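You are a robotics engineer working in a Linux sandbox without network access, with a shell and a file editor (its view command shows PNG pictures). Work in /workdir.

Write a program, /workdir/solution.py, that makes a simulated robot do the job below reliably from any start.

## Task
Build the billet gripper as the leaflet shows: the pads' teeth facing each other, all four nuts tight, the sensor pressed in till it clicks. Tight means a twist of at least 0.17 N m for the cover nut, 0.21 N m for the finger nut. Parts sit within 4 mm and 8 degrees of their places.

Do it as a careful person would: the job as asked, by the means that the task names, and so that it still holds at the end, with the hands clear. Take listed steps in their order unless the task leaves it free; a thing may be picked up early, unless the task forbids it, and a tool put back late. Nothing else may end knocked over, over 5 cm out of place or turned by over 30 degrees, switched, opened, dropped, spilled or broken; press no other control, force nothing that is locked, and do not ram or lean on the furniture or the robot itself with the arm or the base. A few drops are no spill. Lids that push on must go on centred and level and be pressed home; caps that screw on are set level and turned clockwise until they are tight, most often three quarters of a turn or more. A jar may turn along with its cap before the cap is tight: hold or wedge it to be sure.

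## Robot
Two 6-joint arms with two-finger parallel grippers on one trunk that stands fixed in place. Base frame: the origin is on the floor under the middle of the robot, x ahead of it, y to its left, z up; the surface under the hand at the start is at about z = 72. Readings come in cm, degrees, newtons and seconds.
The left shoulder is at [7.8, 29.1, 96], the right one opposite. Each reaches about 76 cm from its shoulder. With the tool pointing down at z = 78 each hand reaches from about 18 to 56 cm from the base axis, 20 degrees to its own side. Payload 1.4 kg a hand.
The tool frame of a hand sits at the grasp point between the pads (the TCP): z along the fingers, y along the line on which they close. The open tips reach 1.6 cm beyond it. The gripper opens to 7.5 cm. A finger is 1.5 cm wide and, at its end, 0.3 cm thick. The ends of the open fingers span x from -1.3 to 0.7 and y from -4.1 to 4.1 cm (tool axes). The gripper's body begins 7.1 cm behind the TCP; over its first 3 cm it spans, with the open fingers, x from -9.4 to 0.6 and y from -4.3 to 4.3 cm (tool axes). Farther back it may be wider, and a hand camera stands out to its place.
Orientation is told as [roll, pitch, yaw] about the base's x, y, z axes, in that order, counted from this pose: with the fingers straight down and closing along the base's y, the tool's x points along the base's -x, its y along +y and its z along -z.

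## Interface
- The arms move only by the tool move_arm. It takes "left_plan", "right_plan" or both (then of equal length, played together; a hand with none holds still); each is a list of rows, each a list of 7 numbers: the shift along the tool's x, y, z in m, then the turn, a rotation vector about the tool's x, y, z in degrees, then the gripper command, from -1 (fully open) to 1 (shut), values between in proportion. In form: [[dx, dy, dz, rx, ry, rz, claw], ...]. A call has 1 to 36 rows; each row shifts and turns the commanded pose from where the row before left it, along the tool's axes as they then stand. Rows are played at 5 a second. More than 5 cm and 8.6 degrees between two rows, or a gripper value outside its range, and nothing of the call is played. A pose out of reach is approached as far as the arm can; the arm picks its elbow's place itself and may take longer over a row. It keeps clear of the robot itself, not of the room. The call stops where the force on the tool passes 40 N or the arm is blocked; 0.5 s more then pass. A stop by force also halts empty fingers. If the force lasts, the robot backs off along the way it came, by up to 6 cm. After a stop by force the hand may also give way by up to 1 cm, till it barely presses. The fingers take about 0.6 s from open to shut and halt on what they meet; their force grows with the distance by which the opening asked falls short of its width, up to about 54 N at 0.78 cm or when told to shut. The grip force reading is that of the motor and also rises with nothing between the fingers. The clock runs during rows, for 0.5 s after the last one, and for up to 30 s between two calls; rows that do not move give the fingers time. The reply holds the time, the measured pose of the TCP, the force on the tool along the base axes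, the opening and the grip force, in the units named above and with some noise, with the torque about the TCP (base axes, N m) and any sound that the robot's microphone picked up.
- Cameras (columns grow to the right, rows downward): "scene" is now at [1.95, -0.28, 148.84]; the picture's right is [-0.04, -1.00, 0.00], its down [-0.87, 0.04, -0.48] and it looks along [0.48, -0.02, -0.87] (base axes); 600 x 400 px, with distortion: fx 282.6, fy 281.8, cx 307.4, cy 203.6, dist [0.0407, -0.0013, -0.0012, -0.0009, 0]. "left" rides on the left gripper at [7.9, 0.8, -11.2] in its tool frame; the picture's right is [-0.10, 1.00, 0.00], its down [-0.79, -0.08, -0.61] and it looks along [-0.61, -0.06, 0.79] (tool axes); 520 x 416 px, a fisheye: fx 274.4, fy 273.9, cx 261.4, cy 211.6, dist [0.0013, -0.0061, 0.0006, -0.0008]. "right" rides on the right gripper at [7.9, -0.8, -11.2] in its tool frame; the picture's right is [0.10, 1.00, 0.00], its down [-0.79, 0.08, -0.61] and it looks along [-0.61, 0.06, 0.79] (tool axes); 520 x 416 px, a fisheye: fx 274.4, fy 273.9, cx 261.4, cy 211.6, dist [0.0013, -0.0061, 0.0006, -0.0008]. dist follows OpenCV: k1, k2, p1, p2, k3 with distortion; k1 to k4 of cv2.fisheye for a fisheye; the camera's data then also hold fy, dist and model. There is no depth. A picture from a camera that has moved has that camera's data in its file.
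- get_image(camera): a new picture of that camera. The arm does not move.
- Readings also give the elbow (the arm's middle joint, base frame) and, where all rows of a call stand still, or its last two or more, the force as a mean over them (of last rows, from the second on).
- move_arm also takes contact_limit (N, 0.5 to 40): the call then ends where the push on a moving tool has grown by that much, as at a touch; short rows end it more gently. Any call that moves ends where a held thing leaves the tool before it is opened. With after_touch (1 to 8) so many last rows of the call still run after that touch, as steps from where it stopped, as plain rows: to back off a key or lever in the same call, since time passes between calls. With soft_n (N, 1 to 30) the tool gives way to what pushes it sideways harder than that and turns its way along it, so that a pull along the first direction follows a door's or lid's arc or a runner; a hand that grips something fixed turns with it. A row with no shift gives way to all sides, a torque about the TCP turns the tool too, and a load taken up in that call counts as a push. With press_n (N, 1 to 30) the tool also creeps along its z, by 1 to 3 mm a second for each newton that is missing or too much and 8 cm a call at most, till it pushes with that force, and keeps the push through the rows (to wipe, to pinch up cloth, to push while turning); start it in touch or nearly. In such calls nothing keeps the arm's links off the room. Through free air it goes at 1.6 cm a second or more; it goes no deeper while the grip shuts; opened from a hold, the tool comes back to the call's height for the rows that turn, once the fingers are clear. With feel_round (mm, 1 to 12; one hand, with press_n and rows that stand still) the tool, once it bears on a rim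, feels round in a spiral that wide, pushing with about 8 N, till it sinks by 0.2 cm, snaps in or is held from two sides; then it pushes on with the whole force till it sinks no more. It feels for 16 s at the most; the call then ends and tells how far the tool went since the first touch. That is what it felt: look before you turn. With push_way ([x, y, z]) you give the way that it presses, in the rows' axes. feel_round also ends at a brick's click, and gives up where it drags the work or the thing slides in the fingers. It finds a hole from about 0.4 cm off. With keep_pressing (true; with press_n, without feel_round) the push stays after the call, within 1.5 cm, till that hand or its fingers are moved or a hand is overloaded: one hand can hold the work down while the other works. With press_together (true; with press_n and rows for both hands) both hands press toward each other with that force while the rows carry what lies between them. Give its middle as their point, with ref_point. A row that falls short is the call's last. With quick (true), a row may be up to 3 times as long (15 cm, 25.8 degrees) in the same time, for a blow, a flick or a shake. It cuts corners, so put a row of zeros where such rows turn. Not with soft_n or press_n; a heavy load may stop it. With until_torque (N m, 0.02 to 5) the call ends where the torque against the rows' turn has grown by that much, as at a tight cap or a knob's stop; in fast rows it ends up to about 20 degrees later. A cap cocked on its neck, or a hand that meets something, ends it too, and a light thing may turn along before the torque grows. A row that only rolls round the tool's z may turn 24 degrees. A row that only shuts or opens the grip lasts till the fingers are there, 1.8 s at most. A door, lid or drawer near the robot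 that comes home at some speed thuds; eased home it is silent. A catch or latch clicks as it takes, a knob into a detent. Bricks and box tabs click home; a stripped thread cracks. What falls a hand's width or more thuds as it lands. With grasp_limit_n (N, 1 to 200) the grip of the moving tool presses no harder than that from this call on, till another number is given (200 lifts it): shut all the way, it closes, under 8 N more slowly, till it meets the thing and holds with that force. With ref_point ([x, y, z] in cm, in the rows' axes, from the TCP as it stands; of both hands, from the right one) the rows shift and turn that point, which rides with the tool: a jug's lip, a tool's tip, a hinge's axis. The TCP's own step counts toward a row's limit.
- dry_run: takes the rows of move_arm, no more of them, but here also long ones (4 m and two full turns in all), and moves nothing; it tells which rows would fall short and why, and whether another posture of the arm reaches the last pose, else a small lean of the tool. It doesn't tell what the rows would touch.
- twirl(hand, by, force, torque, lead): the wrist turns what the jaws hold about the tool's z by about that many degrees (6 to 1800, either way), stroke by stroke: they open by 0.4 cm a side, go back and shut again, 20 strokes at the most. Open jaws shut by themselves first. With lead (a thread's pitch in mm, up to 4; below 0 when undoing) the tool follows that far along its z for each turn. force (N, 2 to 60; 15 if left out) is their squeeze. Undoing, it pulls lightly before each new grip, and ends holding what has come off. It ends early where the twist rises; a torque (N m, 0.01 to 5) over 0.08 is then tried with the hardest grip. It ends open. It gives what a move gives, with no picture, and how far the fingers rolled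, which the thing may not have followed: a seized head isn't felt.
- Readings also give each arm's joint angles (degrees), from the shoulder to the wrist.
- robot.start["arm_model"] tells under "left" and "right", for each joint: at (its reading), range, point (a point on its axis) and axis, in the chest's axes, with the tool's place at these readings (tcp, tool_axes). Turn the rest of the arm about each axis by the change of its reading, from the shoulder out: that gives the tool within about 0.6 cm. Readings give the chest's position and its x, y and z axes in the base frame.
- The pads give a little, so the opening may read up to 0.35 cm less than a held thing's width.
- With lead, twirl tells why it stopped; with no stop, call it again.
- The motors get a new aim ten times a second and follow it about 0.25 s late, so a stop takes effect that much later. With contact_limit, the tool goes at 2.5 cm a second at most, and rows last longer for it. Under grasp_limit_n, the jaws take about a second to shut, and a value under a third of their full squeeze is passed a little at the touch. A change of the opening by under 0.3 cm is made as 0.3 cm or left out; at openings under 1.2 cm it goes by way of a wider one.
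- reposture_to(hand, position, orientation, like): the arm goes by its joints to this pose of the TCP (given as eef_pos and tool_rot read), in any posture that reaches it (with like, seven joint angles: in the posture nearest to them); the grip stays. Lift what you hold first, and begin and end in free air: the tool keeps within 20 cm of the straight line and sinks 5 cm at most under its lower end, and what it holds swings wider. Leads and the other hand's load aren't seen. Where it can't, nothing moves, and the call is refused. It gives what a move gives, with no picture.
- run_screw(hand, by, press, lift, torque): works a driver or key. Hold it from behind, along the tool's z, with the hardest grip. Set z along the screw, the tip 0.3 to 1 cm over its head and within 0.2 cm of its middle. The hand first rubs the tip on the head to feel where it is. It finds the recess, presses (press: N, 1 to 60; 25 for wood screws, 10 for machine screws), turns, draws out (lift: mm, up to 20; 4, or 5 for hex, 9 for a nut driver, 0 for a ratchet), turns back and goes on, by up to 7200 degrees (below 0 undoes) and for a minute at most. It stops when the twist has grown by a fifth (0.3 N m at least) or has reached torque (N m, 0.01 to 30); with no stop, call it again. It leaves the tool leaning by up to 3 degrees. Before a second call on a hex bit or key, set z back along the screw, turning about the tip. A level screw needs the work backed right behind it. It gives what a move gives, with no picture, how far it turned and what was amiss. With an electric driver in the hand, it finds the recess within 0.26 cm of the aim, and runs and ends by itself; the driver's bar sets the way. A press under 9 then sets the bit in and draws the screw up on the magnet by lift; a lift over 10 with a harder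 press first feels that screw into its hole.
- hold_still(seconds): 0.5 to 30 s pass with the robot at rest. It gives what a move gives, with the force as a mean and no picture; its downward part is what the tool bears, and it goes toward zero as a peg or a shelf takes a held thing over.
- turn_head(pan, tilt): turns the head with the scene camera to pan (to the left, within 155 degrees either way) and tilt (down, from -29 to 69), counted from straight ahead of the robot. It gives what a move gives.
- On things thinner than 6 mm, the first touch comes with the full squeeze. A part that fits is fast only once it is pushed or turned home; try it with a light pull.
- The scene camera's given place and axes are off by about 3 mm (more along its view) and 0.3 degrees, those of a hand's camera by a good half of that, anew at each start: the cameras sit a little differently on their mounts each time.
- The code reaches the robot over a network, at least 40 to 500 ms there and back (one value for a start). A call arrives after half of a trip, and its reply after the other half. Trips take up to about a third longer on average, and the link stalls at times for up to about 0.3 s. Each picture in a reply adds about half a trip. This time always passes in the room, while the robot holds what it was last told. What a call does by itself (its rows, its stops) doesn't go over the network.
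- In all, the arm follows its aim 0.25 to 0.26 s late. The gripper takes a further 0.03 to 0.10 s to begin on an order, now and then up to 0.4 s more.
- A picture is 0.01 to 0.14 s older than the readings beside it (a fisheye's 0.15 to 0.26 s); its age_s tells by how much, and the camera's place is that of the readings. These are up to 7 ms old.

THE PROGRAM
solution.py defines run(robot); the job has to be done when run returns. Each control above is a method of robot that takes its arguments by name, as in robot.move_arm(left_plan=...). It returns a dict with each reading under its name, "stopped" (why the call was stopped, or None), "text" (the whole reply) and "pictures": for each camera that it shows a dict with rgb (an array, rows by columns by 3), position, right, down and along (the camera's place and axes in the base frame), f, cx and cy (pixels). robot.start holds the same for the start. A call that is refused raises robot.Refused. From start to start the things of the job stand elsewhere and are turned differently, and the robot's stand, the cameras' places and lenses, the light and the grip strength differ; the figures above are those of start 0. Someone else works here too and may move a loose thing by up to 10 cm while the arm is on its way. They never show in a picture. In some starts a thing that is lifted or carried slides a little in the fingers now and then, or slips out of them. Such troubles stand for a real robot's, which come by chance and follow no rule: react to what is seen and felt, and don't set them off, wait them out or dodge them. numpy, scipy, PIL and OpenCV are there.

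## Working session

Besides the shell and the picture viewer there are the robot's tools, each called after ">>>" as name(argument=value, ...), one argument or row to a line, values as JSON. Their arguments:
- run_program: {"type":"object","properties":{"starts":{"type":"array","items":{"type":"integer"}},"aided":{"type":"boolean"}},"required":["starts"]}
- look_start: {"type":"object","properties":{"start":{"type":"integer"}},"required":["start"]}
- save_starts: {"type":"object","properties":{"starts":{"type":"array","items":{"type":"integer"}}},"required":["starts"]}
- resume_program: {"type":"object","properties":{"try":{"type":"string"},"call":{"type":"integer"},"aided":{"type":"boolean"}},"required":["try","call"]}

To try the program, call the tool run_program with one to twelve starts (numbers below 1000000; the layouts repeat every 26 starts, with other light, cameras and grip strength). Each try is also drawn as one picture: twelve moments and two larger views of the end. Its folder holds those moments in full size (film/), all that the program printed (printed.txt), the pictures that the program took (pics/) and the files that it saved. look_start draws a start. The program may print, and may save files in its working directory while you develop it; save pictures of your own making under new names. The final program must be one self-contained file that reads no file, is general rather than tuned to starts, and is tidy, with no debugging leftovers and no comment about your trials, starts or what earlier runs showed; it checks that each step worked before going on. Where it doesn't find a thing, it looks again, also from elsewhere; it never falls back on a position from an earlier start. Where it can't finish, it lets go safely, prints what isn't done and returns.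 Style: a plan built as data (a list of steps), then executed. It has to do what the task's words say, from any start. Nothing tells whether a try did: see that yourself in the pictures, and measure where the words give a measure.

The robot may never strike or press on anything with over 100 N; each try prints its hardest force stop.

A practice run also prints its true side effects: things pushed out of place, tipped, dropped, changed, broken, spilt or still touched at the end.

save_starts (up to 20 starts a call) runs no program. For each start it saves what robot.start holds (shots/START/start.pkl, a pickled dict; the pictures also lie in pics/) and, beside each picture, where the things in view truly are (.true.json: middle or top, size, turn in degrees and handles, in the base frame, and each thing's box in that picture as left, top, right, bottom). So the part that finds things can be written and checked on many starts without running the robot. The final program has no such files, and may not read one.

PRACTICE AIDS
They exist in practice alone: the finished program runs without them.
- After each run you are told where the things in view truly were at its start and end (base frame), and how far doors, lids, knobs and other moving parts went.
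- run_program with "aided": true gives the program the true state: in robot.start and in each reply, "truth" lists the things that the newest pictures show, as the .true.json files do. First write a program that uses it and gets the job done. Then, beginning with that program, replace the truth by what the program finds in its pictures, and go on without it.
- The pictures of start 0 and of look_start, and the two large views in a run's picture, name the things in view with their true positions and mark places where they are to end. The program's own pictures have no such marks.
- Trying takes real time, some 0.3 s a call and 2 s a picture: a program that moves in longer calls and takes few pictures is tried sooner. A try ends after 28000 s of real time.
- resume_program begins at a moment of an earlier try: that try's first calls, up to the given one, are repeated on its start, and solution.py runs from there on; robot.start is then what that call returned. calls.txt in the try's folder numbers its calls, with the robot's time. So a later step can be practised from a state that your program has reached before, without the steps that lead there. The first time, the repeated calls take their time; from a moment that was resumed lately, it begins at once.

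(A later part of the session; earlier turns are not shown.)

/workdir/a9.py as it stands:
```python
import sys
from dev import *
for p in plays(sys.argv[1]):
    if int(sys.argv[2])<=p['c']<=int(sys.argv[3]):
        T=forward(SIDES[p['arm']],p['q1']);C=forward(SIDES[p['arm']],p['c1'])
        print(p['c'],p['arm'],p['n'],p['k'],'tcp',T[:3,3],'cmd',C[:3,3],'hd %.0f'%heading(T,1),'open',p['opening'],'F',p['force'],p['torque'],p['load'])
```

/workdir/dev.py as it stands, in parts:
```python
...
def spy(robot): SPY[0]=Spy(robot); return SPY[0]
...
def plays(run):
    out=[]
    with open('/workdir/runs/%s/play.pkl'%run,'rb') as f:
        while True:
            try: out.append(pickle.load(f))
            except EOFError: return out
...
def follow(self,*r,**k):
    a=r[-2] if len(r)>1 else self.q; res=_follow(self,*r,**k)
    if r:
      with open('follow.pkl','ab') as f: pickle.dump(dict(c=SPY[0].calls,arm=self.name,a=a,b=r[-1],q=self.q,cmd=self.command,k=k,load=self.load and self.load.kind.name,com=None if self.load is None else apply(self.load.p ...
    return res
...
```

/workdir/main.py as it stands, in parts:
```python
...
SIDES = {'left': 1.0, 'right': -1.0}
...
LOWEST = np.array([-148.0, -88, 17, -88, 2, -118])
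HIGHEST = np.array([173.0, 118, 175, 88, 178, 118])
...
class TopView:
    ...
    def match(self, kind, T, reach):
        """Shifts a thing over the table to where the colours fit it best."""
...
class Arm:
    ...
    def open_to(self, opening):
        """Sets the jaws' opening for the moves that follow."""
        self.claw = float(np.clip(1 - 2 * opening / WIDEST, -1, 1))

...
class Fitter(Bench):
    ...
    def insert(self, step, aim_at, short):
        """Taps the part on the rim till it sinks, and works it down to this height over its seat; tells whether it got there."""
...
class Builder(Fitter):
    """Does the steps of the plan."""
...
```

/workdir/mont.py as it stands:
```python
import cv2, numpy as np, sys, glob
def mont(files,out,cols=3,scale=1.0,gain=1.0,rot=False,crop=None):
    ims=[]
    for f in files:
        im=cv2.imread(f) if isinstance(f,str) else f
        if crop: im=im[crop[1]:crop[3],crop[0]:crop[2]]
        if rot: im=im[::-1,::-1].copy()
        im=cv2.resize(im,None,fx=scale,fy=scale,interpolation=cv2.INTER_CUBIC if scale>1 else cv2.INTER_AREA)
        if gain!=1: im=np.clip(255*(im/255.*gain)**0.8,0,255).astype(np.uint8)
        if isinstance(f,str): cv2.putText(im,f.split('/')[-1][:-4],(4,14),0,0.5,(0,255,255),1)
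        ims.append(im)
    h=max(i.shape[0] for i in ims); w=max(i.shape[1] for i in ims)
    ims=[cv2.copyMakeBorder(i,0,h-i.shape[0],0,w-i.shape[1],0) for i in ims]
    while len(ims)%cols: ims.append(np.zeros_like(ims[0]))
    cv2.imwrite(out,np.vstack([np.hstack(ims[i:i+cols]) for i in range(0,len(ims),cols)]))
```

```bash
cd /workdir; cat > a25.py <<'E'
from dev import *
import glob,re
n=0
for d in sorted(glob.glob('runs/0[456]*_start*')):
    run=d.split('/')[1]
    try: P=plays(run)
    except Exception: continue
    for p in P:
        lag=p['c1']-p['q1']; n+=1
        if p['k'].get('wait')==3 and (np.abs(lag[3:]).max()>2.5 or abs(lag[0])>1):
            print(run,p['c'],p['arm'],p['n'],p['load'],p['q1'].round(0),lag.round(1),p['force'],p['torque'])
print(n)
for f in sorted(glob.glob('runs/0[456]*_start*/log.txt')):
    for l in open(f):
        m=re.match(r'#(\d+) watch \[.*?\] \[(.*)\]',l)
        if m:
            v=np.array(m[2].split(),float)
            if np.abs(v[3:5]).max()>6: print(f[5:-8],l.strip())
E
python a25.py | cut -c1-200 | head -60
```

```text
056_start15 204 right 3 slider [ 50.  26. 150. -59.  87.  -2.] [ 0.2  0.7 -0.3 -4.2  0.3 -0.1] [1.1, -0.1, -0.5] [-0.09, 0.01, -0.01]
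056_start26 164 right 4 slider [  5.  17. 145. -30.  85.  -3.] [-0.1 -0.3 -0.  -2.7 -0.3 -0.3] [1.1, -0.2, -1.1] [-0.01, 0.08, -0.03]
056_start26 1097 right 3 None [ 54.  24. 136.  28. 117. -72.] [ 0.6  6.3  2.7 -7.7  0.1  0.6] [0.4, 0.0, 2.1] [-0.01, 0.03, -0.03]
056_start29 57 right 5 slider [67. 73. 50. -8. 96.  2.] [ 0.1  0.2 -1.5 -3.5  0.4  0.2] [-0.6, -1.2, -2.0] [-0.08, 0.02, -0.02]
056_start29 194 right 4 slider [ 37.  50.  73.  18. 115.  28.] [ 0.1 -0.5  0.6 -2.7  1.2  0. ] [0.6, 0.1, -1.1] [-0.02, 0.06, 0.04]
056_start29 312 left 3 None [18. 67. 30. 77. 99. 94.] [ 0.3  1.5 -1.7  3.4  0.5  0.4] [-9.0, 4.2, -2.5] [-0.12, -0.25, -0.07]
061_start13 102 left 32 slider [ 20.  24. 128. -25. 106.  14.] [-0.3 -0.1 -0.  -3.6  0.4  0.2] [0.1, 0.1, -0.6] [0.03, 0.08, -0.06]
061_start20 57 left 26 slider [-11.  27. 124. -18.  92.  -0.] [ 0.  -0.1  0.  -2.8 -0.3 -0.1] [0.1, -1.1, -0.9] [0.0, 0.08, 0.01]
061_start29 56 right 46 slider [67. 73. 50. -9. 96.  2.] [ 0.2 -0.3 -0.5 -3.7  0.   0.2] [0.3, 0.0, -1.9] [-0.07, 0.03, 0.03]
061_start29 192 right 19 slider [ 37.  50.  74.  17. 115.  28.] [ 0.2 -0.2  0.3 -2.8  1.  -0.1] [0.7, -0.1, -1.9] [-0.01, 0.04, 0.01]
061_start29 307 left 3 None [18. 67. 29. 76. 99. 94.] [ 0.3  1.2 -0.4  4.6  0.8  0.6] [-9.9, 3.7, -1.4] [-0.22, -0.37, -0.05]
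061_start3 57 right 45 slider [ 66.  67.  62. -16.  95.   2.] [ 0.3 -0.1 -0.4 -3.9  0.3  0.2] [0.4, -0.4, -1.0] [-0.07, 0.02, 0.01]
061_start3 209 right 20 slider [ 37.  50.  72.  20. 116.  27.] [ 0.2  0.1 -0.2 -2.7  1.  -0. ] [-0.3, -0.3, -1.8] [-0.06, 0.08, 0.0]
061_start3 325 left 3 None [18. 68. 27. 76. 99. 89.] [0.3 0.6 0.5 4.4 0.5 0.3] [-6.9, 3.4, -1.6] [-0.18, -0.4, -0.05]
061_start32 151 left 26 slider [-12.   4. 156. -27.  96.   7.] [-0.3  0.   0.3 -3.3  0.9  0.4] [0.7, -0.4, -0.1] [0.0, 0.05, -0.03]
061_start8 158 left 17 slider [ 27.  37. 110. -22. 111.  16.] [ 0.1 -0.1 -0.1 -3.2  0.7  0.2] [0.3, -0.7, -1.4] [0.01, 0.02, -0.08]
063_start15 224 right 41 slider [ 50.  26. 154. -63.  85.  -2.] [-0.1  0.1 -0.2 -3.8 -0.8 -0.5] [0.6, 0.2, -0.9] [-0.06, 0.06, -0.02]
063_start15 466 left 15 cover nut [ 29.  37.  92.   8. 103.   8.] [ 1.4  0.9  0.1  6.5 -3.3  1.3] [1.2, 1.0, 1.9] [0.13, -0.31, -0.04]
063_start20 203 left 34 slider [-18.   2. 160. -27.  96.   5.] [-0.1  0.2 -0.1 -2.9  0.4  0.6] [0.3, -0.9, -0.7] [0.02, 0.04, -0.05]
063_start6 151 right 31 slider [ 50.  23. 136. -29.  90.   2.] [ 0.1 -0.3  0.2 -3.4 -0.1 -0. ] [0.8, -0.5, -0.3] [-0.04, 0.06, 0.05]
44836
063_start15 #468 watch [True] [  2.97   0.7    4.55  -5.59 -28.21   2.  ]
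063_start15 #473 watch [True, True] [  3.42   0.58   5.02  -5.14 -25.72   2.35]
```

```bash
cd /workdir; sed -n 135,302p src/3_pictures.py; sed -n 1,20p src/3_pictures.py
```

```text
def places(low=(0, 0), high=EXTENT):
    """The points of the table's plane that a range of cells stands for."""
    i, j = np.meshgrid(np.arange(low[0], high[0]), np.arange(low[1], high[1]), indexing='ij')
    return np.stack([CORNER[0] + i * CELL, CORNER[1] + j * CELL, np.full(i.shape, TABLE)], -1)


def fill(image, spots, value):
    cv2.fillConvexPoly(image, cv2.convexHull(np.round(spots[:, ::-1] * 16).astype(np.int32)), value, shift=4)


def disc(radius):
    return cv2.getStructuringElement(cv2.MORPH_ELLIPSE, (2 * radius + 1, 2 * radius + 1))


class TopView:
    """A picture laid flat on the table's plane and sorted into colours, judged against the table's own."""

    def __init__(self, picture, camera, bare=None, centre=None, radius=None):
        self.picture, self.camera = picture, camera
        self.low, high = np.zeros(2, int), EXTENT
        if centre is not None:
            self.low, high = (np.clip(cells(centre) + k * radius / CELL, 0, EXTENT).astype(int) for k in (-1, 1))
        self.window = np.s_[self.low[0]:high[0], self.low[1]:high[1]]
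        self.places = places(self.low, high)
        points = apply(inverse(camera), self.places)
        coarse = points[::2, ::2]
        seen = picture.shows(coarse.reshape(-1, 3)).reshape(coarse.shape[:2]).repeat(2, 0).repeat(2, 1)
        self.seen = seen[:points.shape[0], :points.shape[1]].astype(np.float32)
        logs = np.log(picture.read(cv2.GaussianBlur(picture.rgb, (0, 0), 0.7), picture.project(points)) + 4)
        tone = np.stack([logs[..., 0] - logs[..., 1], logs[..., 1] - logs[..., 2], logs.mean(2)], -1)
        self.colours = self.sort(tone - self.table_tone(tone, None if bare is None else bare[self.window]))

    def table_tone(self, tone, bare):
        """The bare table's colour at each place: known from before, or the commonest warm one in the middle."""
        seen = self.seen > 0
        if bare is not None and (seen & bare).sum() > 200:
            usual = np.median(tone[seen & bare], axis=0)
        else:
            rays = self.places - self.camera[:3, 3]
            middle = rays @ self.camera[:3, 2] > 0.9 * np.linalg.norm(rays, axis=2)
            warm = tone[seen & middle & (tone[..., 0] > -0.08) & (tone[..., 1] > 0.08) & (tone[..., 2] > 3.9)]
            warm = warm[::1 + len(warm) // 600] if len(warm) else tone[0]
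            usual = warm[np.argmax((np.abs(warm[:, None] - warm) < [0.03, 0.03, 0.15]).all(2).sum(1))]
        local = usual
        for _ in range(2):
            plain = (seen & (np.abs(tone - local) < [0.06, 0.06, 0.25]).all(2)).astype(np.float32)[..., None]
            sums = cv2.blur(cv2.blur(np.concatenate([tone * plain, plain], 2), (61, 61)), (61, 61))
            local = (sums[..., :3] + 0.02 * usual) / (sums[..., 3:] + 0.02)
        return local

    def sort(self, tone):
        red, warm, light = np.moveaxis(tone, -1, 0)
        neutral = ramp(warm, -0.07, -0.13) * ramp(warm, -0.42, -0.3) * ramp(red, -0.26, -0.18)
        dull = ramp(warm, 0.3, 0.15) * ramp(warm, -0.5, -0.35) * ramp(red, -0.35, -0.2)
        colours = dict(
            table=ramp(np.abs(red), 0.12, 0.06) * ramp(np.abs(warm), 0.13, 0.07) * ramp(light, 0.35, 0.2)
            * ramp(light, -0.9, -0.6),
            yellow=ramp(warm, 0.15, 0.35) * ramp(0.5 * warm - red, -0.04, 0.04) * ramp(red, -0.15, -0.05),
            orange=ramp(red, 0.1, 0.25) * ramp(red - 0.4 * warm, 0, 0.08),
            green=ramp(red, -0.2, -0.4) * ramp(warm, -0.1, 0.02),
            blue=ramp(warm, -0.3, -0.45),
            grey=neutral * ramp(light, -0.9, -0.65),
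            metal=neutral,
            dark=dull * ramp(light, -0.4, -0.7),
            white=ramp(light, 0.15, 0.3) * dull,
            teal=ramp(red, -0.14, -0.2) * ramp(warm, -0.06, -0.12) * ramp(warm, -0.38, -0.3) * ramp(light, -0.3, -0.5))
        return {name: (layer * self.seen).astype(np.float32) for name, layer in colours.items()}

    def shadow(self, points):
        """The cells in which the camera sees these points."""
        eye = self.camera[:3, 3]
        return cells(eye + (points - eye) * ((eye[2] - TABLE) / np.maximum(eye[2] - points[:, 2:], 2))) - self.low

    def cut(self, layer, low, high):
        inner, outer = np.clip(low, 0, layer.shape), np.clip(high, 0, layer.shape)
        piece = np.zeros(high - low, np.float32)
        if (outer > inner).all():
            (a, b), (c, d) = inner - low, outer - low
            piece[a:c, b:d] = layer[inner[0]:outer[0], inner[1]:outer[1]]
        return piece

    def match(self, kind, T, reach):
        """Shifts a thing over the table to where the colours fit it best."""
        eye = self.camera[:3, 3]
        whole = self.shadow(apply(T, kind.shape.corners()))
        low, high = np.floor(whole.min(0)).astype(int) - 5, np.ceil(whole.max(0)).astype(int) + 6
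        if (high - low).max() > 200:
            return Find(-1.0, kind, T)
        names = [None] + list(self.colours)
        paint = np.zeros(high - low, np.uint8)
        for solid in sorted(kind.shape.solids, key=lambda s: -np.linalg.norm(apply(T, s.corners.mean(0)) - eye)):
            for corners, colour in [(solid.corners, solid.colour)] + (solid.marks if T[2, 2] > 0.5 else []):
                fill(paint, self.shadow(apply(T, corners)) - low, 1 + names.index(colour))
        body = (paint > 0).astype(np.uint8)
        rim = cv2.dilate(body, disc(4)) > cv2.dilate(body, disc(1))
        paint[cv2.erode(body, disc(1)) == 0] = 0

        def total(layer, mask):
            return cv2.matchTemplate(self.cut(layer, low - reach, high + reach), mask.astype(np.float32), cv2.TM_CCORR)

        inside = paint > 1
        hits = sum(total(self.colours[names[k - 1]], paint == k) for k in np.unique(paint[inside]))
        around = 0.6 * total(self.colours[kind.colour], rim) + 0.4 * total(self.seen - self.colours['table'], rim)
        score = hits / (0.6 * total(self.seen, inside) + 0.4 * max(inside.sum(), 1)) \
            - (around + 0.3) / (total(self.seen, rim) + 1)
        near = score >= score.max() - 0.015
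        near &= np.hypot(*(np.indices(score.shape).T - np.unravel_index(score.argmax(), score.shape)).T) < 3
        move = (np.argwhere(near).mean(0) - reach) * CELL * (1 - kind.size[2] / 2 / (eye[2] - TABLE))
        return Find(float(score.max()), kind, shift(*move) @ T)

    def seeds(self, kind, allowed, count):
        """Places on the table at which a patch of the thing's colour stands out."""
        width = np.sort(kind.size[:2])[0] / CELL / 3
        layer = self.colours[kind.colour]
        if kind is HOUSING:
            layer = cv2.GaussianBlur(layer, (0, 0), width)
        blob = cv2.GaussianBlur(layer, (0, 0), width) - cv2.GaussianBlur(layer, (0, 0), 3 * width)
        peaks = (blob >= cv2.dilate(blob, disc(int(2 + kind.size[:2].max())))) & (blob > (0.02 if kind is HOUSING else 0.12))
        spots = np.argwhere(peaks & allowed)
        eye = self.camera[:3, 3]
        nearer = 1 - min(kind.size[2], kind.rests[0][2, 3] + kind.size[2]) * 0.4 / (eye[2] - TABLE)
        return [np.r_[(eye + (self.places[i, j] - eye) * nearer)[:2], TABLE]
                for i, j in spots[np.argsort(-blob[tuple(spots.T)])[:count]]]

    def locate(self, kind, seed, rest):
        """The best pose near a seed, by colour first and by edges then."""
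        period, span = kind.period(rest), np.ptp(apply(rest, kind.shape.corners()), axis=0)[:2].max()
        headings = range(0, period, 10 if span > 8 else 15) if period else [0]
        if kind is HOUSING:
            headings = np.arctan2(seed[1], seed[0]) / RAD + np.arange(-80, 81, 10)
        finds = [self.match(kind, pose(seed) @ turn('z', a) @ rest, int(5 + span * 1.5)) for a in headings]
        scores = np.array([find.score for find in finds])
        peaks = np.flatnonzero((scores >= np.roll(scores, 1)) & (scores >= np.roll(scores, -1))
                               & (scores > max(0.15, scores.max() - 0.2)))
        results = []
        for k in peaks[np.argsort(-scores[peaks])][:4]:
            T = finds[k].pose
            centre = pose(apply(T, kind.middle))
            rough = max((self.match(kind, centre @ turn('z', a) @ inverse(centre) @ T, 3)
                         for a in ((0, -3, 3, -6, 6) if period else (0,))), key=lambda find: find.score)
            level = adjoint(pose(axes=rough.pose[:3, :3].T))
            loose = 0.15 if self.picture.fisheye else 0.02
            fit = self.picture.fit(kind.shape, inverse(self.camera) @ rough.pose,
                                   level @ spread(0.4, 0.4, loose, 5 * loose, 5 * loose, 8) @ level.T,
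                                   widths=(4, 2.5, 1.5, 1, 0.7) if self.picture.fisheye else (1, 0.7))
            results.append(Find((rough.score + fit.quality) / 2, kind, self.camera @ fit.pose))
        return results

    def find(self, kinds, allowed=None, upset=()):
        """The things in view, best first, no two in one place. The upset kinds may lie in any of their rests;
        one that is upside down shows more edges, and so fainter ones."""
        allowed = self.seen > 0 if allowed is None else allowed[self.window]
        finds = [find._replace(score=find.score - 0.02 * (k > 0) + 0.04 * (rest[2, 2] < -0.9)) for kind in kinds
                 for seed in self.seeds(kind, allowed, 4 + 3 * kind.count)
                 for k, rest in enumerate(kind.rests if kind in upset else kind.rests[:1])
                 for find in self.locate(kind, seed, rest)]
        kept, taken = [], np.zeros(self.seen.shape, np.uint8)
        for find in sorted(finds, key=lambda find: -find.score):
            mask = np.zeros_like(taken)
            for solid in find.kind.shape.solids:
                fill(mask, self.shadow(apply(find.pose, solid.corners)), 1)
            mask &= self.colours[find.kind.colour] > 0.5
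            if find.score > 0.3 and (mask & taken).sum() < 0.35 * mask.sum():
                kept.append(find)
                taken |= mask
        return kept


# ---------------------------------------------------------------- pictures

class Picture:
    """One camera picture. Poses that its methods take are in the camera's frame."""

    def __init__(self, data):
        u, _, v = np.linalg.svd(np.array([data['right'], data['down'], data['along']], float).T)
        self.told = pose(data['position'], u @ v)
        self.focal = np.array([data['f'], data.get('fy', data['f'])])
        self.centre = np.array([data['cx'], data['cy']])
        self.dist, self.fisheye = np.array(data['dist'], float), data['model'] == 'fisheye'
        self.rgb = np.asarray(data['rgb'])[..., :3].astype(np.float32)
        self.light = cv2.GaussianBlur(128 * (self.rgb / 128) ** 1.8, (0, 0), 0.6)
        self.screens = []

    def project(self, points):
        k = self.dist
        if self.fisheye:
            r = np.hypot(points[..., 0], points[..., 1])
```

```bash
cd /workdir; sed -n 60,302p src/2_shapes.py
```

```text
        if 'foot' in rims:
            self.ring(x, y, r, z0)

    def hole(self, x, y, r, z):
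        self.ring(x, y, r, z)
        self.solids[-1].marks.append((circle(x, y, r, z), None))

    def window(self, corners, colour=None):
        self.loop(corners)
        self.solids[-1].marks.append((corners, colour))

    def corners(self):
        return np.vstack([solid.corners for solid in self.solids])

    def edges(self, eye):
        """Points and directions of the fixed edges and of the round parts' outlines."""
        points, tangents = [self.points], [self.tangents]
        for x, y, r, slope, z0, z in self.cones:
            towards = np.arctan2(eye[1] - y, eye[0] - x)
            half = np.arccos(np.clip((r - slope * (eye[2] - z0)) / np.hypot(eye[0] - x, eye[1] - y), -1, 1))
            for a in (towards - half, towards + half):
                c, s = np.cos(a), np.sin(a)
                points.append(np.c_[x + (r - slope * z) * c, y + (r - slope * z) * s, z0 + z])
                tangents.append(np.tile(np.array([-slope * c, -slope * s, 1]) / np.hypot(1, slope), (len(z), 1)))
        return np.vstack(points), np.vstack(tangents)

    def holds(self, points):
        """Which points lie inside a solid, and not in one of its holes."""
        inside = np.zeros(len(points), bool)
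        for solid in self.solids:
            within = (points @ solid.planes[:, :3].T + solid.planes[:, 3] < 0).all(1)
            for corners, _ in solid.marks:
                within &= ((points < corners.min(0)) | (points > corners.max(0)))[:, :2].any(1)
            inside |= within
        return inside

    def hides(self, points, eye, grow=-0.015):
        """Which points the solids cover, seen from the eye."""
        hidden = np.zeros(len(points), bool)
        for solid in self.solids:
            normals = solid.planes[:, :3].T
            rate = (eye - points) @ normals
            t = (grow - solid.planes[:, 3] - points @ normals) / np.where(np.abs(rate) < 1e-9, 1e-9, rate)
            hidden |= np.where(rate < 0, t, 0).max(1) < np.where(rate >= 0, t, 1).min(1)
        return hidden


PLATE = np.array([5.5, 12, 0.58])


def housing_shape():
    """x points to the back, y to the left; the label and the sensor's bracket are at the front."""
    s = Shape(0.3)
    foot, top = (square(-1, 1, -1, 1, z) * PLATE for z in (0, 1))
    s.solid('teal', foot, top)
    s.loop(foot, -1)
    s.loop(top, 1)
    s.solid('metal', circle(0, 0, 4.1, 0.58), circle(0, 0, 4.1, 1.92))
    s.box('metal', -2.81, 2.81, -10, 10, 1.92, 6.46)
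    s.window(square(-1.3, 1.3, -6.55, 6.55, 6.46), 'dark')
    s.loop(np.array([(-2.83, 2.99, 2.72), (-2.83, 9.05, 2.72), (-2.83, 9.05, 4.45), (-2.83, 2.99, 4.45)]))
    s.box('metal', -5.19, -2.81, -9.41, -7.02, 3.92, 5.84)
    s.hole(-4.09, -8.22, 0.63, 5.84)
    for y in (8.62, -8.62):
        s.rod('metal', 0.25, 6.46, 8.55, y=y, rims='top')
    return s


def block_shape():
    s = Shape(0.2)
    s.box('white', -1.8, 1.8, -2.2, 2.2, 0, 2.15)
    s.hole(0, 0, 0.66, 2.15)
    return s


def piston_shape():
    s = Shape()
    s.rod('yellow', 1.25, 0, 1.5)
    s.rod('yellow', 1.25, 1.5, 3.5, taper=0.675, rims='')
    s.rod('yellow', 0.575, 3.5, 6.62, rims='')
    s.rod('yellow', 0.575, 6.62, 6.8, taper=0.1, rims='top')
    return s


def slider_shape():
    s = Shape()
    s.box('grey', -2.45, 2.45, -1.25, 1.25, 0, 1.85)
    s.box('grey', -1.37, 1.37, -1.05, 1.05, 1.85, 3.05)
    s.box('grey', -0.77, 0.77, -0.77, 0.77, 3.05, 4.35)
    s.rod('grey', 0.36, 4.35, 5.6, rims='top')
    return s


def cover_shape():
    s = Shape(0.25)
    s.box('grey', -10, 10, -2.8, 2.8, 0, 1)
    s.hole(0, 0, 0.69, 1)
    for side in (1, -1):
        s.hole(side * 8.61, 0, 0.36, 1)
        s.window(square(side * 3.95 - 1.66, side * 3.95 + 1.66, -1.19, 1.19, 1))
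    return s


def finger_shape():
    s = Shape(0.2)
    s.box('blue', -1.39, 1.39, 2.41, 5.55, 0, 1.5)
    s.window(square(-0.86, 0.86, 3.1, 4.82, 1.5))
    s.loop(square(-0.86, 0.86, 3.1, 4.82, 0))
    s.box('blue', -1.08, 1.08, -1.72, 2.41, 0, 1.45)
    s.box('blue', -1.08, 1.08, -5.55, -1.72, 0, 0.55)
    for y in (-2.74, -4.65):
        s.rod('grey', 0.23, 0.55, 1.7, y=y, rims='top')
    return s


def pad_shape():
    """The teeth face along x."""
    s = Shape()
    s.box('orange', -1.5, 1.18, -1.7, 1.7, 0, 1.6)
    for y in (0.955, -0.955):
        s.hole(-0.41, y, 0.28, 1.6)
        s.ring(-0.41, y, 0.28, 0)
    s.solid('dark', square(1.18, 1.5, -1.7, 1.7, 0), square(1.18, 1.5, -1.7, 1.7, 1.55))
    return s


def nut_shape(colour, r, height, bore):
    s = Shape()
    s.rod(colour, r, 0.38, height)
    s.hole(0, 0, bore, height)
    s.rod(colour, 0.735 * r, 0, 0.38, rims='foot')
    s.ring(0, 0, bore, 0)
    return s


def sensor_shape():
    """z runs from the end that goes into the bracket to the metal tip."""
    s = Shape(0.12)
    s.rod('green', 0.58, 0.05, 1.78)
    s.rod('grey', 0.83, 1.78, 2.15)
    s.rod('green', 0.69, 2.15, 4.32)
    s.rod('grey', 0.45, 4.32, 5.05)
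    return s


FINGER_OUTLINE = np.array([(0.7, -6.3, 2.45), (0.7, -5.5, 2.45), (0.7, -3, 1.3), (0.7, -1, 0.7), (0.7, 1.1, 0.35),
                           (0.45, 1.6, 0.3), (-0.5, 1.6, 0.3), (-1.3, 0.9, 0.35), (-3.4, -1, 0.7),
                           (-5.6, -3, 1.3), (-8.4, -5.5, 2.45), (-9, -6.3, 2.45)])


def gripper_shape(opening):
    s = Shape()
    for side in (1, -1):
        for outline in (FINGER_OUTLINE[2:-2], FINGER_OUTLINE[[0, 1, 2, -3, -2, -1]]):
            s.solid('dark', [(x, side * (opening / 2 + k * thick), z) for x, z, thick in outline for k in (0, 1)])
    s.solid('dark', square(-9.4, 0.7, -5.2, 5.2, -20), square(-9.4, 0.7, -5.2, 5.2, -6.3))
    return s


def fingertips_shape():
    """The outline of the wide open fingers as the hand's own camera sees it."""
    s = Shape(0.08)
    outline = np.array([(-5.6, 4.19, -3), (-3.4, 3.96, -1), (-1.3, 3.79, 0.9), (-0.45, 3.78, 1.6), (0.49, 3.78, 1.6),
                        (0.53, 4.03, 1.6), (0.7, 4.055, 1), (0.7, 4.37, -1), (0.7, 5.14, -3)])
    for line in (outline, outline * [1, -1, 1]):
        for a, b in zip(line, line[1:]):
            s.line(a, b)
    return s


def resting(shape, attitude):
    """The pose, over the origin, in which a shape with this attitude lies on z = 0."""
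    corners = apply(attitude, shape.corners())
    return pose(np.r_[-(corners.min(0) + corners.max(0))[:2] / 2, -corners[:, 2].min()]) @ attitude


# A grip closes through a point of the thing, along its y turned by `across`, or along its z if `endwise`. A skewed grip lets
# the thing swing round as the jaws shut. `short` is how far over its seat it has to be let go; None: not for seating.
Grip = namedtuple('Grip', 'point across width cost skew short endwise', defaults=(0, 0, 0, False))
ROUND = tuple(range(0, 360, 15))


def edge_grips(x, y, z, across, width, cost=4):
    """Grips to either side of the middle, for a thing at the limit of the reach."""
    return [Grip((side * x, side * y, z), across, width, cost, short=None) for side in (1, -1)]


class Kind:
    """A sort of thing: how it looks, the turns that leave it the same, how it can lie and be held."""

    def __init__(self, name, shape, count=1, spins=(0,), weight=0.0, attitudes=(np.eye(4),), grips=(), nose=(0, 0, 0), lean=0.2):
        self.name, self.shape, self.count, self.spins, self.grips = name, shape, count, spins, grips
        self.colour, self.nose, self.weight, self.lean = shape.solids[0].colour, nose, weight, lean
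        self.rests = [resting(shape, attitude) for attitude in attitudes]
        corners = shape.corners()
        self.middle = (corners.min(0) + corners.max(0)) / 2
        self.size = np.ptp(corners, axis=0)

    def attitude(self, T):
        """The number of the rest that is nearest to this pose."""
        return int(np.argmax([max(rest[2, :3] @ (T @ turn('z', spin))[2, :3] for spin in self.spins) for rest in self.rests]))

    def way_up(self, T):
        """The rests through which the thing can be rolled from this pose to the usual one."""
        k = self.attitude(T)
        return [rest for rest in self.rests[:k + 1] if abs(np.cross(rest[2, :3], self.rests[k][2, :3])[2]) < 0.1]

    def period(self, rest):
        """The turn about the vertical after which the thing looks the same again; 0 if it always does."""
        if abs(rest[2, 2]) < 0.99:
            return 360
        return 0 if self.spins == ROUND else 360 // len(self.spins)


FINGERTIPS = fingertips_shape()
HOUSING = Kind('housing', housing_shape())
BLOCK = Kind('block', block_shape(), spins=(0, 180))
PISTON = Kind('piston', piston_shape(), 1, ROUND, 1.4, [np.eye(4), turn('y', 97.7)], [Grip((0, 0, 5.4), 0, 1.1)])
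SLIDER = Kind('slider', slider_shape(), 2, (0, 180), 2.5, [np.eye(4), turn('x', 90), turn('y', 90), turn('y', 119)], [
    Grip((0, 0, 3.05), 0, 2.1), Grip((0, 0, 3.05), 90, 2.74),
    *(Grip((0, 0, 5.2), across, 0.72, 2, short=None) for across in range(0, 180, 15))])
COVER = Kind('cover', cover_shape(), 1, (0, 180), 2.6, grips=[
    *(Grip((x, 0, 0.9), 0, 5.6, abs(x) / 2) for x in (0, -2, 2, -4, 4)), Grip((0, 0, 1.2), 90, 4.58, 6, short=0.8),
    *edge_grips(6, 0, 1.05, 0, 5.6, 7), *edge_grips(7.5, 0, 1.05, 0, 5.6, 12), *edge_grips(7.8, 0, 1.2, 90, 4.39, 9)])
NUT_ATTITUDES = [np.eye(4), turn('y', 90), turn('y', 180)]
COVER_NUT = Kind('cover nut', nut_shape('dark', 1.165, 1.4, 0.33), 2, ROUND, 0.2, NUT_ATTITUDES, [
    Grip((0, 0, 1.05), 0, 2.4), *edge_grips(0.6, 0, 1.25, 0, 2.4)])
FINGER_ATTITUDES = [np.eye(4), turn('x', 2.2) @ turn('y', 90), turn('x', 2.2) @ turn('y', -90), turn('x', -90), turn('x', -178.6)]
FINGER = Kind('finger', finger_shape(), 2, (0,), 0.6, FINGER_ATTITUDES, nose=(0, 3.96, 0), lean=5, grips=[
    Grip((0, 3.96, 0.95), 90, 2.78), Grip((0, 0.2, 0.95), 90, 2.16, short=None),
    *(Grip((0, 0.2, 0.95), 90, 2.16, 2 + abs(skew) / 20, skew, None) for skew in (-40, -20, 20, 40)),
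    *(Grip((0, -2.74, 1.45), across, 0.46, 6, short=None) for across in (-30, 0, 30)), Grip((0, -4.65, 1.45), 0, 0.46, 7, short=None)])
FINGER_NUT = Kind('finger nut', nut_shape('yellow', 1.567, 1.5, 0.42), 2, ROUND, 0.3, NUT_ATTITUDES, [
    Grip((0, 0, 1.05), 0, 3.2), *edge_grips(0.7, 0, 1.3, 0, 3.2)])
PAD = Kind('pad', pad_shape(), 2, (0,), 0.3, [np.eye(4), turn('x', 90), turn('y', 90), turn('y', -90)], nose=(-0.41, 0, 0), grips=[
    Grip((0, 0, 1.0), 90, 3.0), Grip((-0.2, 0, 1.0), 0, 3.4, 0.3), *edge_grips(0, 1.4, 1.4, 90, 3.0), *edge_grips(1.2, 0, 1.4, 0, 3.4),
    *(Grip((0, 0, 1.0), side * across, 4.45, 3 + abs(across - 41) / 10, short=None) for across in (31, 41, 51) for side in (1, -1))])
SENSOR = Kind('sensor', sensor_shape(), 1, ROUND, 0.15, attitudes=[turn('y', 94)], lean=3, grips=[
    Grip((0, 0, 3.3), 0, 1.42), *(Grip((0, 0, 3.3), 0, 1.42, 2 + abs(skew) / 20, skew, None) for skew in (-45, -25, 25, 45)),
    *(Grip((0, 0, z), 0, width, 6 + abs(skew) / 20, skew, None) for z, width in ((0.4, 1.16), (4.75, 0.9)) for skew in (-40, -20, 0, 20, 40)),
    *(Grip((-0.35, y, 2.55), 0, 5.0, 5 + abs(skew) / 10, skew, None, True) for y in (0.4, -0.4) for skew in (-24, -12, 0, 12, 24))])
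PARTS = (PISTON, SLIDER, COVER, COVER_NUT, FINGER, FINGER_NUT, PAD, SENSOR)
```

```bash
cd /workdir; python a9.py 061_start29 302 316 | cut -c1-200; grep -n -E "#(29[0-9]|30[0-9]|31[0-9]) " runs/061_start29/log.txt | cut -c1-200; ls runs/061_start29/m | awk -F_ '$1>=304 && $1<=312'
```

```text
302 left 6 {} tcp [56.05 12.17 82.96] cmd [56.92 11.94 85.56] hd -8 open 2.23 F [-8.1, 2.0, -7.0] [0.04, 0.19, -0.03] cover nut
304 left 0 {'wait': 2, 'grasp_limit_n': 200} tcp [56.12 12.17 82.81] cmd [56.12 12.12 82.81] hd -8 open 4.03 F [3.3, -1.2, 0.0] [0.0, 0.0, 0.0] None
305 left 2 {'wait': 2} tcp [56.1  12.08 84.42] cmd [56.17 12.05 84.72] hd -8 open 4.03 F [-3.5, 1.1, -1.2] [-0.02, -0.02, -0.04] None
307 left 3 {'pace': 1.0, 'wait': 3} tcp [57.74 11.07 85.61] cmd [55.8  11.67 84.43] hd 166 open 3.53 F [-9.9, 3.7, -1.4] [-0.22, -0.37, -0.05] None
310 left 1 {'pace': 0.4, 'wait': 1} tcp [56.65 11.7  84.3 ] cmd [56.17 11.91 84.63] hd 166 open 3.53 F [4.9, -1.7, -0.1] [-0.07, -0.14, 0.04] None
311 left 1 {'pace': 0.4, 'wait': 1} tcp [57.39 11.38 85.58] cmd [56.44 11.82 85.95] hd 166 open 3.53 F [-2.1, 1.5, -1.4] [-0.15, -0.25, -0.04] None
312 left 1 {'pace': 0.4, 'wait': 1} tcp [55.81 11.87 83.5 ] cmd [54.71 12.38 84.49] hd 165 open 3.53 F [9.8, -2.9, -2.0] [-0.15, -0.24, -0.02] None
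313 left 1 {'pace': 0.4, 'wait': 1} tcp [57.86 11.26 86.29] cmd [55.19 12.23 86.06] hd 166 open 3.53 F [-9.8, 3.7, -3.1] [-0.21, -0.61, 0.01] None
314 left 1 {'pace': 0.4, 'wait': 1} tcp [56.32 11.84 84.1 ] cmd [53.14 12.9  84.52] hd 165 open 3.53 F [2.2, 0.1, -1.0] [-0.25, -0.62, 0.0] None
315 left 2 {} tcp [55.86 11.9  82.7 ] cmd [56.37 11.67 83.67] hd 166 open 3.53 F [12.4, -3.3, 0.1] [0.02, 0.05, -0.06] None
316 left 1 {'pace': 0.4, 'wait': 1} tcp [56.72 11.52 83.68] cmd [57.32 11.23 84.77] hd 166 open 3.53 F [-1.9, 0.7, -1.1] [0.03, -0.03, -0.02] None
131:#290 tap (0, 0.4) [-0.    0.46  0.32] [0.16 0.37 0.38] [ 0.15  0.38  1.03  1.29 -0.21  0.38]
132:#296 tap [0. 0.] [-0.06  0.05 -0.1 ] [ 0.12 -0.07 -0.12] [-0.   -0.02  0.62  0.06  0.4  -0.12]
133:   #297 dry_run: ['every row is in reach']
134:#301 turned [  0.1   -0.26   0.55   0.09  -0.69 -99.39]
135:#302 pulled [ -0.01  -0.18   0.55   0.04  -0.55 -99.25]
136:#306 stroke left 10.0 75 -110 0.58
137:  #309 l sees housing q0.57 n135 blur 1.5 surprise 8.6
138:  #309 l sees cover nut q0.41 n42 blur 1.7 surprise 3.1
0306_covernut.jpg
0306_housing.jpg
0309_covernut.jpg
0309_housing.jpg
```

```bash
cd /workdir; cat > pp.py <<'E'
import glob,sys
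from mont import *
def pics(run,c0,c1):
    f=sorted((x for x in glob.glob('runs/%s/pics/*.png'%run) if not x.split('/')[-1].startswith('000')),key=lambda x:int(x.split('/')[-1].split('_')[0]))
    c=[int(l.split()[0]) for l in open('runs/%s/calls.txt'%run) if 'get_image' in l]
    return [(k,x) for k,x in zip(c[-len(f):],f) if c0<=k<=c1]
if __name__=='__main__':
    p=pics(sys.argv[1],int(sys.argv[2]),int(sys.argv[3])); print([(k,x.split('/')[-1]) for k,x in p])
    mont([x for k,x in p][:12],'v.png',int(sys.argv[4]) if len(sys.argv)>4 else 3,float(sys.argv[5]) if len(sys.argv)>5 else 0.9,1.3,rot=True)
E
python pp.py 061_start29 306 312 2 1.2; python - <<'E'
from dev import *
print(LOWEST,HIGHEST)
for p in plays('061_start29'):
    if 302<=p['c']<=330: print(p['c'],p['q1'].round(1),(p['c1']-p['q1']).round(1),p['force'],p['torque'])
E
```

```text
[(306, '342_left.png'), (309, '345_left.png')]
[-148.  -88.   17.  -88.    2. -118.] [173. 118. 175.  88. 178. 118.]
302 [ 17.6  61.5  45.1  65.3  69.  -80.2] [-0.1 -2.3 -1.1  0.2 -0.1 -0.1] [-8.1, 2.0, -7.0] [0.04, 0.19, -0.03]
304 [ 17.5  62.   44.6  65.5  69.  -80.2] [ 0.1 -0.1  0.3 -0.3  0.   0.1] [3.3, -1.2, 0.0] [0.0, 0.0, 0.0]
305 [ 17.6  61.4  42.2  68.2  69.  -80.2] [ 0.   0.1 -0.9  0.7  0.1 -0.1] [-3.5, 1.1, -1.2] [-0.02, -0.02, -0.04]
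307 [18.2 67.1 28.7 76.1 98.6 93.8] [ 0.3  1.2 -0.4  4.6  0.8  0.6] [-9.9, 3.7, -1.4] [-0.22, -0.37, -0.05]
310 [18.  68.  29.4 78.  99.1 93.7] [ 0.1 -1.1  1.3  0.6  0.5  0.1] [4.9, -1.7, -0.1] [-0.07, -0.14, 0.04]
311 [18.2 66.8 29.  76.9 99.2 93.7] [-0.   0.1 -1.3  3.5  0.4  0.1] [-2.1, 1.5, -1.4] [-0.15, -0.25, -0.04]
312 [18.2 68.1 30.7 78.7 99.3 93.7] [-0.1 -1.2  0.1  3.4  0.2  0.1] [9.8, -2.9, -2.0] [-0.15, -0.24, -0.02]
313 [18.2 66.8 27.7 76.9 99.3 93.8] [-0.   0.1 -0.4  6.9  0.2  0. ] [-9.8, 3.7, -3.1] [-0.21, -0.61, 0.01]
314 [18.1 67.8 30.2 78.2 99.3 93.6] [ 0.1 -0.9  0.6  7.7  0.2  0.2] [2.2, 0.1, -1.0] [-0.25, -0.62, 0.0]
315 [18.1 66.9 35.1 75.2 99.1 93.9] [ 0.  -1.8  1.4 -1.6 -0.1  0.5] [12.4, -3.3, 0.1] [0.02, 0.05, -0.06]
316 [18.2 65.8 35.1 73.6 99.1 94.3] [-0.1 -0.7 -0.8 -0.4 -0.4  0.1] [-1.9, 0.7, -1.1] [0.03, -0.03, -0.02]
317 [18.2 65.7 38.7 73.  99.  94.4] [-0.1 -0.5 -1.5  0.  -0.4  0.1] [-6.6, 3.1, -1.3] [-0.03, -0.03, -0.01]
318 [18.2 65.2 37.3 73.4 98.9 94.3] [-0.  -0.1 -1.6  0.2 -0.2  0.1] [-3.1, 2.2, -1.3] [0.0, -0.03, 0.03]
319 [18.2 65.4 37.  73.4 98.9 94.4] [-0.  -0.2 -1.4  0.2 -0.2  0. ] [-7.2, 2.9, 0.3] [-0.03, -0.14, 0.01]
320 [ 20.9  65.7  36.7  72.8  78.4 -88.4] [ 0.1  0.5 -0.3  0.5  0.5 -0.1] [-9.5, 3.5, -0.1] [-0.02, -0.11, 0.09]
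322 [ 20.8  65.4  36.7  72.8  78.4 -88.3] [ 0.1  0.3 -0.2 -0.1 -0.  -0. ] [-6.2, 2.0, -1.5] [0.02, -0.03, 0.03]
323 [18.4 66.1 36.9 74.2 99.  94.1] [-0.2 -0.  -0.4  0.1  0.1  0.2] [-10.4, 2.7, -1.0] [-0.07, -0.05, -0.1]
324 [18.3 66.4 36.1 74.4 99.8 94. ] [-0.1 -0.3 -0.2 -0.2  0.7  0.4] [4.8, -1.9, 0.6] [0.0, 0.06, 0.0]
325 [ 18.3  65.7  37.4  73.  100.   94.1] [-0.1  0.4 -1.6  1.3  0.4  0.3] [-6.9, 2.7, 0.9] [0.01, -0.03, 0.04]
326 [ 20.9  65.9  37.   72.2  78.2 -88.4] [ 0.1  0.2 -0.5  1.2  0.7 -0.2] [-10.4, 3.4, -0.4] [-0.03, -0.01, 0.06]
328 [ 20.8  66.7  36.1  72.7  78.  -88.3] [ 0.  -0.  -0.7  0.2  0.  -0.1] [4.7, -0.7, 0.8] [-0.02, 0.04, -0.01]
329 [18.2 66.  35.5 75.1 99.2 93.7] [-0.3  1.4 -1.8  0.6 -0.   0.3] [-9.3, 3.9, -1.1] [-0.01, -0.01, -0.03]
330 [18.1 66.6 37.5 73.  99.5 93.7] [-0.3  0.7 -0.2  0.2  0.5  0.4] [2.3, -2.2, 4.3] [-0.04, -0.06, 0.02]
```

View /workdir/v.png

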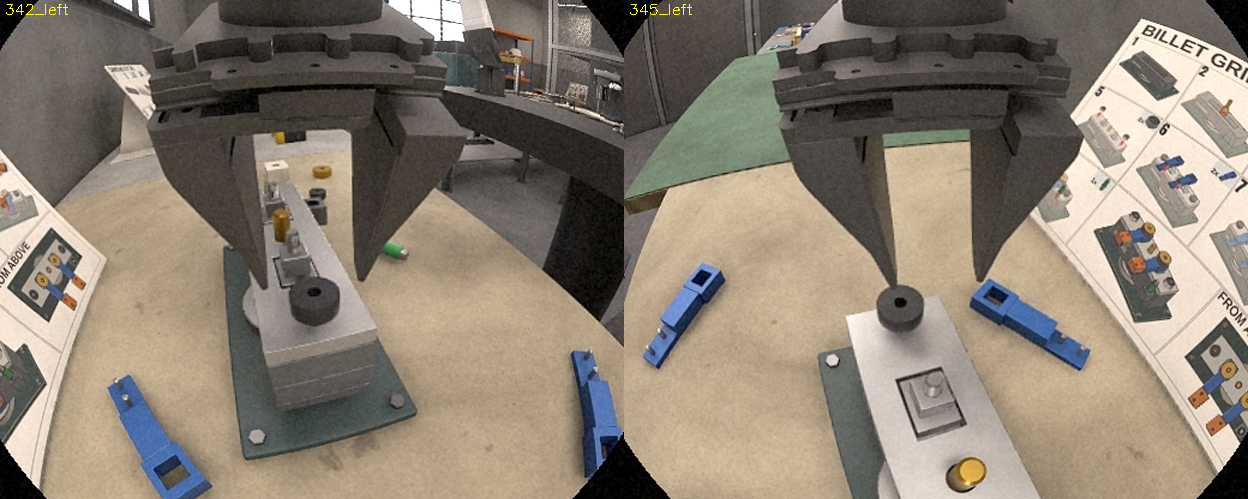

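```bash
cd /workdir; cat > a26.py <<'E'
from dev import *
import glob
R=[]
for d in sorted(glob.glob('runs/0[456]*_start*')):
    run=d.split('/')[1]
    try: P=plays(run)
    except Exception: continue
    for p in P:
        if p['load'] is None and p['opening']>2.8 and p['c1'][3]>74: R.append(np.r_[p['c1'],p['c1']-p['q1'],p['torque'][:2],SIDES[p['arm']],int(run[:3]),int(run.split('start')[1]),p['c']])
R=np.array(R); print(len(R))
for lo,hi in ((74,77),(77,80),(80,83),(83,90)):
    for a,b in ((-120,-75),(-75,-30),(-30,30),(30,75),(75,120)):
        k=(R[:,3]>=lo)&(R[:,3]<hi)&(R[:,5]>=a)&(R[:,5]<b)
        if k.sum()>0: print(lo,hi,'|',a,b,k.sum(),np.percentile(R[k,9],[10,50,90,100]).round(1))
k=(R[:,9]>2)
print(np.round(R[k][:, [0,1,2,3,4,5,8,9,12,13,14,15,16,17]],1)[:40])
E
python a26.py
```

```text
2233
74 77 | -120 -75 338 [-0.2  0.1  0.7  1.3]
74 77 | -75 -30 9 [-1.1  0.1  1.5  3.1]
74 77 | -30 30 270 [-0.7 -0.1  0.6 50.8]
74 77 | 30 75 11 [-0.1  0.3  1.   2.1]
74 77 | 75 120 471 [-0.5  0.1  0.7  1.5]
77 80 | -120 -75 27 [-0.7  0.2  0.7  1. ]
77 80 | -75 -30 9 [-1.8  1.   1.7  2.5]
77 80 | -30 30 451 [-0.5  0.1  0.6  1.2]
77 80 | 30 75 4 [0.1 0.1 0.8 1. ]
77 80 | 75 120 67 [-0.9 -0.3  0.7  1.7]
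80 83 | -120 -75 13 [-0.5  0.2  0.4  0.6]
80 83 | -75 -30 3 [-0.3  2.2  2.8  3. ]
80 83 | -30 30 428 [-0.2  0.4  0.8 33.8]
80 83 | 30 75 3 [0.2 0.3 0.3 0.3]
80 83 | 75 120 43 [-0.9  0.1  3.5  5.7]
83 90 | -120 -75 10 [-0.7  0.   0.9  1.3]
83 90 | -75 -30 2 [0.9 2.  3.1 3.3]
83 90 | -30 30 59 [-0.2  0.5  1.   1.3]
83 90 | 30 75 1 [1.2 1.2 1.2 1.2]
83 90 | 75 120 14 [ 0.4  7.6 10.5 10.8]
[[-55.9  12.8  87.2  80.7  91.1   0.3  -8.9  33.8  -0.   -0.1   1.   41.    1.  508. ]
 [-55.7  12.8  87.3  80.2  90.8  -0.1  -8.6  32.4  -0.1  -0.    1.   41.    1.  512. ]
 [-55.7  12.8  87.3  80.2  90.8  -0.1  -7.9  30.7  -0.1  -0.    1.   41.    1.  516. ]
 [-55.7  12.8  87.3  80.2  90.8  -0.1  -7.6  29.8  -0.   -0.    1.   41.    1.  520. ]
 [-55.7  12.8  87.3  80.2  90.8  -0.1  -7.4  29.   -0.   -0.    1.   41.    1.  522. ]
 [ 29.3  73.1  19.4  80.7  70.8 -70.2  -5.4   3.    0.    0.    1.   41.    7.   20. ]
 [ 29.1  66.8  21.9  75.1  77.1 -36.2  -5.5   3.1   0.1  -0.   -1.   45.    9.   36. ]
 [ 15.1  71.4  17.7  77.8  63.2 -58.4  -4.7   2.5   0.   -0.   -1.   46.   18.   38. ]
 [-56.   13.7  87.3  75.4  88.   -3.3  -7.   50.8   0.1  -0.   -1.   46.   23.  230. ]
 [-56.   13.7  86.9  75.4  88.   -3.3  -7.3  49.9   0.   -0.   -1.   46.   23.  233. ]
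 [-56.   13.7  86.9  75.4  88.   -3.3  -7.1  48.5   0.   -0.   -1.   46.   23.  236. ]
 [-56.   13.7  86.9  75.4  88.   -3.3  -6.9  46.6   0.    0.   -1.   46.   23.  239. ]
 [-56.   13.7  86.9  75.4  88.   -3.3  -3.2  38.2  -0.    0.   -1.   46.   23.  243. ]
 [-55.9  12.5  87.9  75.4  88.   -3.3  -2.2  38.    0.   -0.   -1.   46.   23.  245. ]
 [-56.   13.7  87.3  75.4  88.   -3.3  -7.1  50.8   0.   -0.   -1.   50.   23.  231. ]
 [ 27.4  70.6  17.   75.7  88.9  -0.6  -3.8   2.1   0.   -0.   -1.   53.   18.   40. ]
 [ 18.5  68.4  28.2  80.8  99.5  94.3  -1.7   3.4  -0.1  -0.2   1.   56.   29.  312. ]
 [ 18.5  68.4  30.8  82.7  99.5  94.3  -2.1   5.2  -0.   -0.    1.   56.   29.  314. ]
 [ 18.5  68.4  27.4  85.3  99.5  94.3  -2.2   8.1  -0.2  -0.6   1.   56.   29.  315. ]
 [ 18.5  68.4  27.4  88.   99.5  94.3  -2.4  10.2  -0.3  -0.8   1.   56.   29.  316. ]
 [ 18.5  68.4  27.4  88.   99.7  94.3  -0.3  10.8  -0.3  -0.8   1.   56.   29.  317. ]
 [ 18.5  68.4  29.2  88.  100.   94.3  -1.    9.3  -0.3  -0.7   1.   56.   29.  318. ]
 [ 18.1  68.1  28.6  74.8  97.8  62.3  -3.9   2.1   0.   -0.    1.   56.   29.  400. ]
 [ 18.5  68.3  28.3  80.7  99.4  94.3  -0.4   4.6  -0.2  -0.4   1.   61.   29.  307. ]
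 [ 18.1  66.9  27.8  80.4  99.5  93.8  -1.3   3.5  -0.2  -0.2   1.   61.   29.  311. ]
 [ 18.1  66.9  30.8  82.   99.5  93.8   0.1   3.4  -0.2  -0.2   1.   61.   29.  312. ]
 [ 18.1  66.9  27.3  83.9  99.5  93.8  -0.4   6.9  -0.2  -0.6   1.   61.   29.  313. ]
 [ 18.1  66.9  30.8  85.9  99.5  93.8   0.6   7.7  -0.2  -0.6   1.   61.   29.  314. ]
 [ 18.4  68.6  27.7  80.1  99.4  89.3   0.5   4.4  -0.2  -0.4   1.   61.    3.  325. ]
 [ 18.   67.6  25.5  82.7  98.3  89.   -3.8   5.7  -0.1  -0.5   1.   61.    3.  329. ]
 [ 18.   67.6  25.5  84.6  98.1  89.   -2.9   7.6  -0.2  -0.6   1.   61.    3.  330. ]
 [ 18.   67.6  25.5  87.3  99.1  89.   -1.8  10.7  -0.3  -0.9   1.   61.    3.  331. ]
 [ 18.   67.6  29.7  88.   99.1  89.   -2.5   9.8   0.   -0.    1.   61.    3.  332. ]
 [ 26.3  73.2  24.3  82.2  73.3 -70.4  -3.2   2.2  -0.   -0.1   1.   63.   15.  500. ]
 [ 26.5  75.   19.5  85.5  73.4 -70.3  -5.    3.3  -0.    0.    1.   63.   15.  501. ]]
```

```bash
cd /workdir; cat > solution.py <<'E'
import sys; sys.path.insert(0,"/workdir")
from dev import *
def run(robot):
    robot=spy(robot); b=Builder(robot); a=b.arms[0]
    a.open_to(3.5)
    a.follow(np.array([-35,30,70,70,90,0.]),wait=2)
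    for j5,j6 in ((99,94),(90,94),(80,94),(110,94),(99,60),(110,60),(110,0),(99,-94),(80,-94),(70,-60),(70,0),(70,94),(125,0)):
        out=[]
        for j4 in (68,76,82,87):
            a.follow(np.array([-35,45,45,j4,j5,j6]),wait=3)
            out.append('%.1f (%.2f)'%((a.command-a.q)[3],np.linalg.norm(a.reply['left_torque'])))
        print(j5,j6,out)
        a.follow(np.array([-35,45,45,68,j5,j6]))
E
```

```text
(no output)
```

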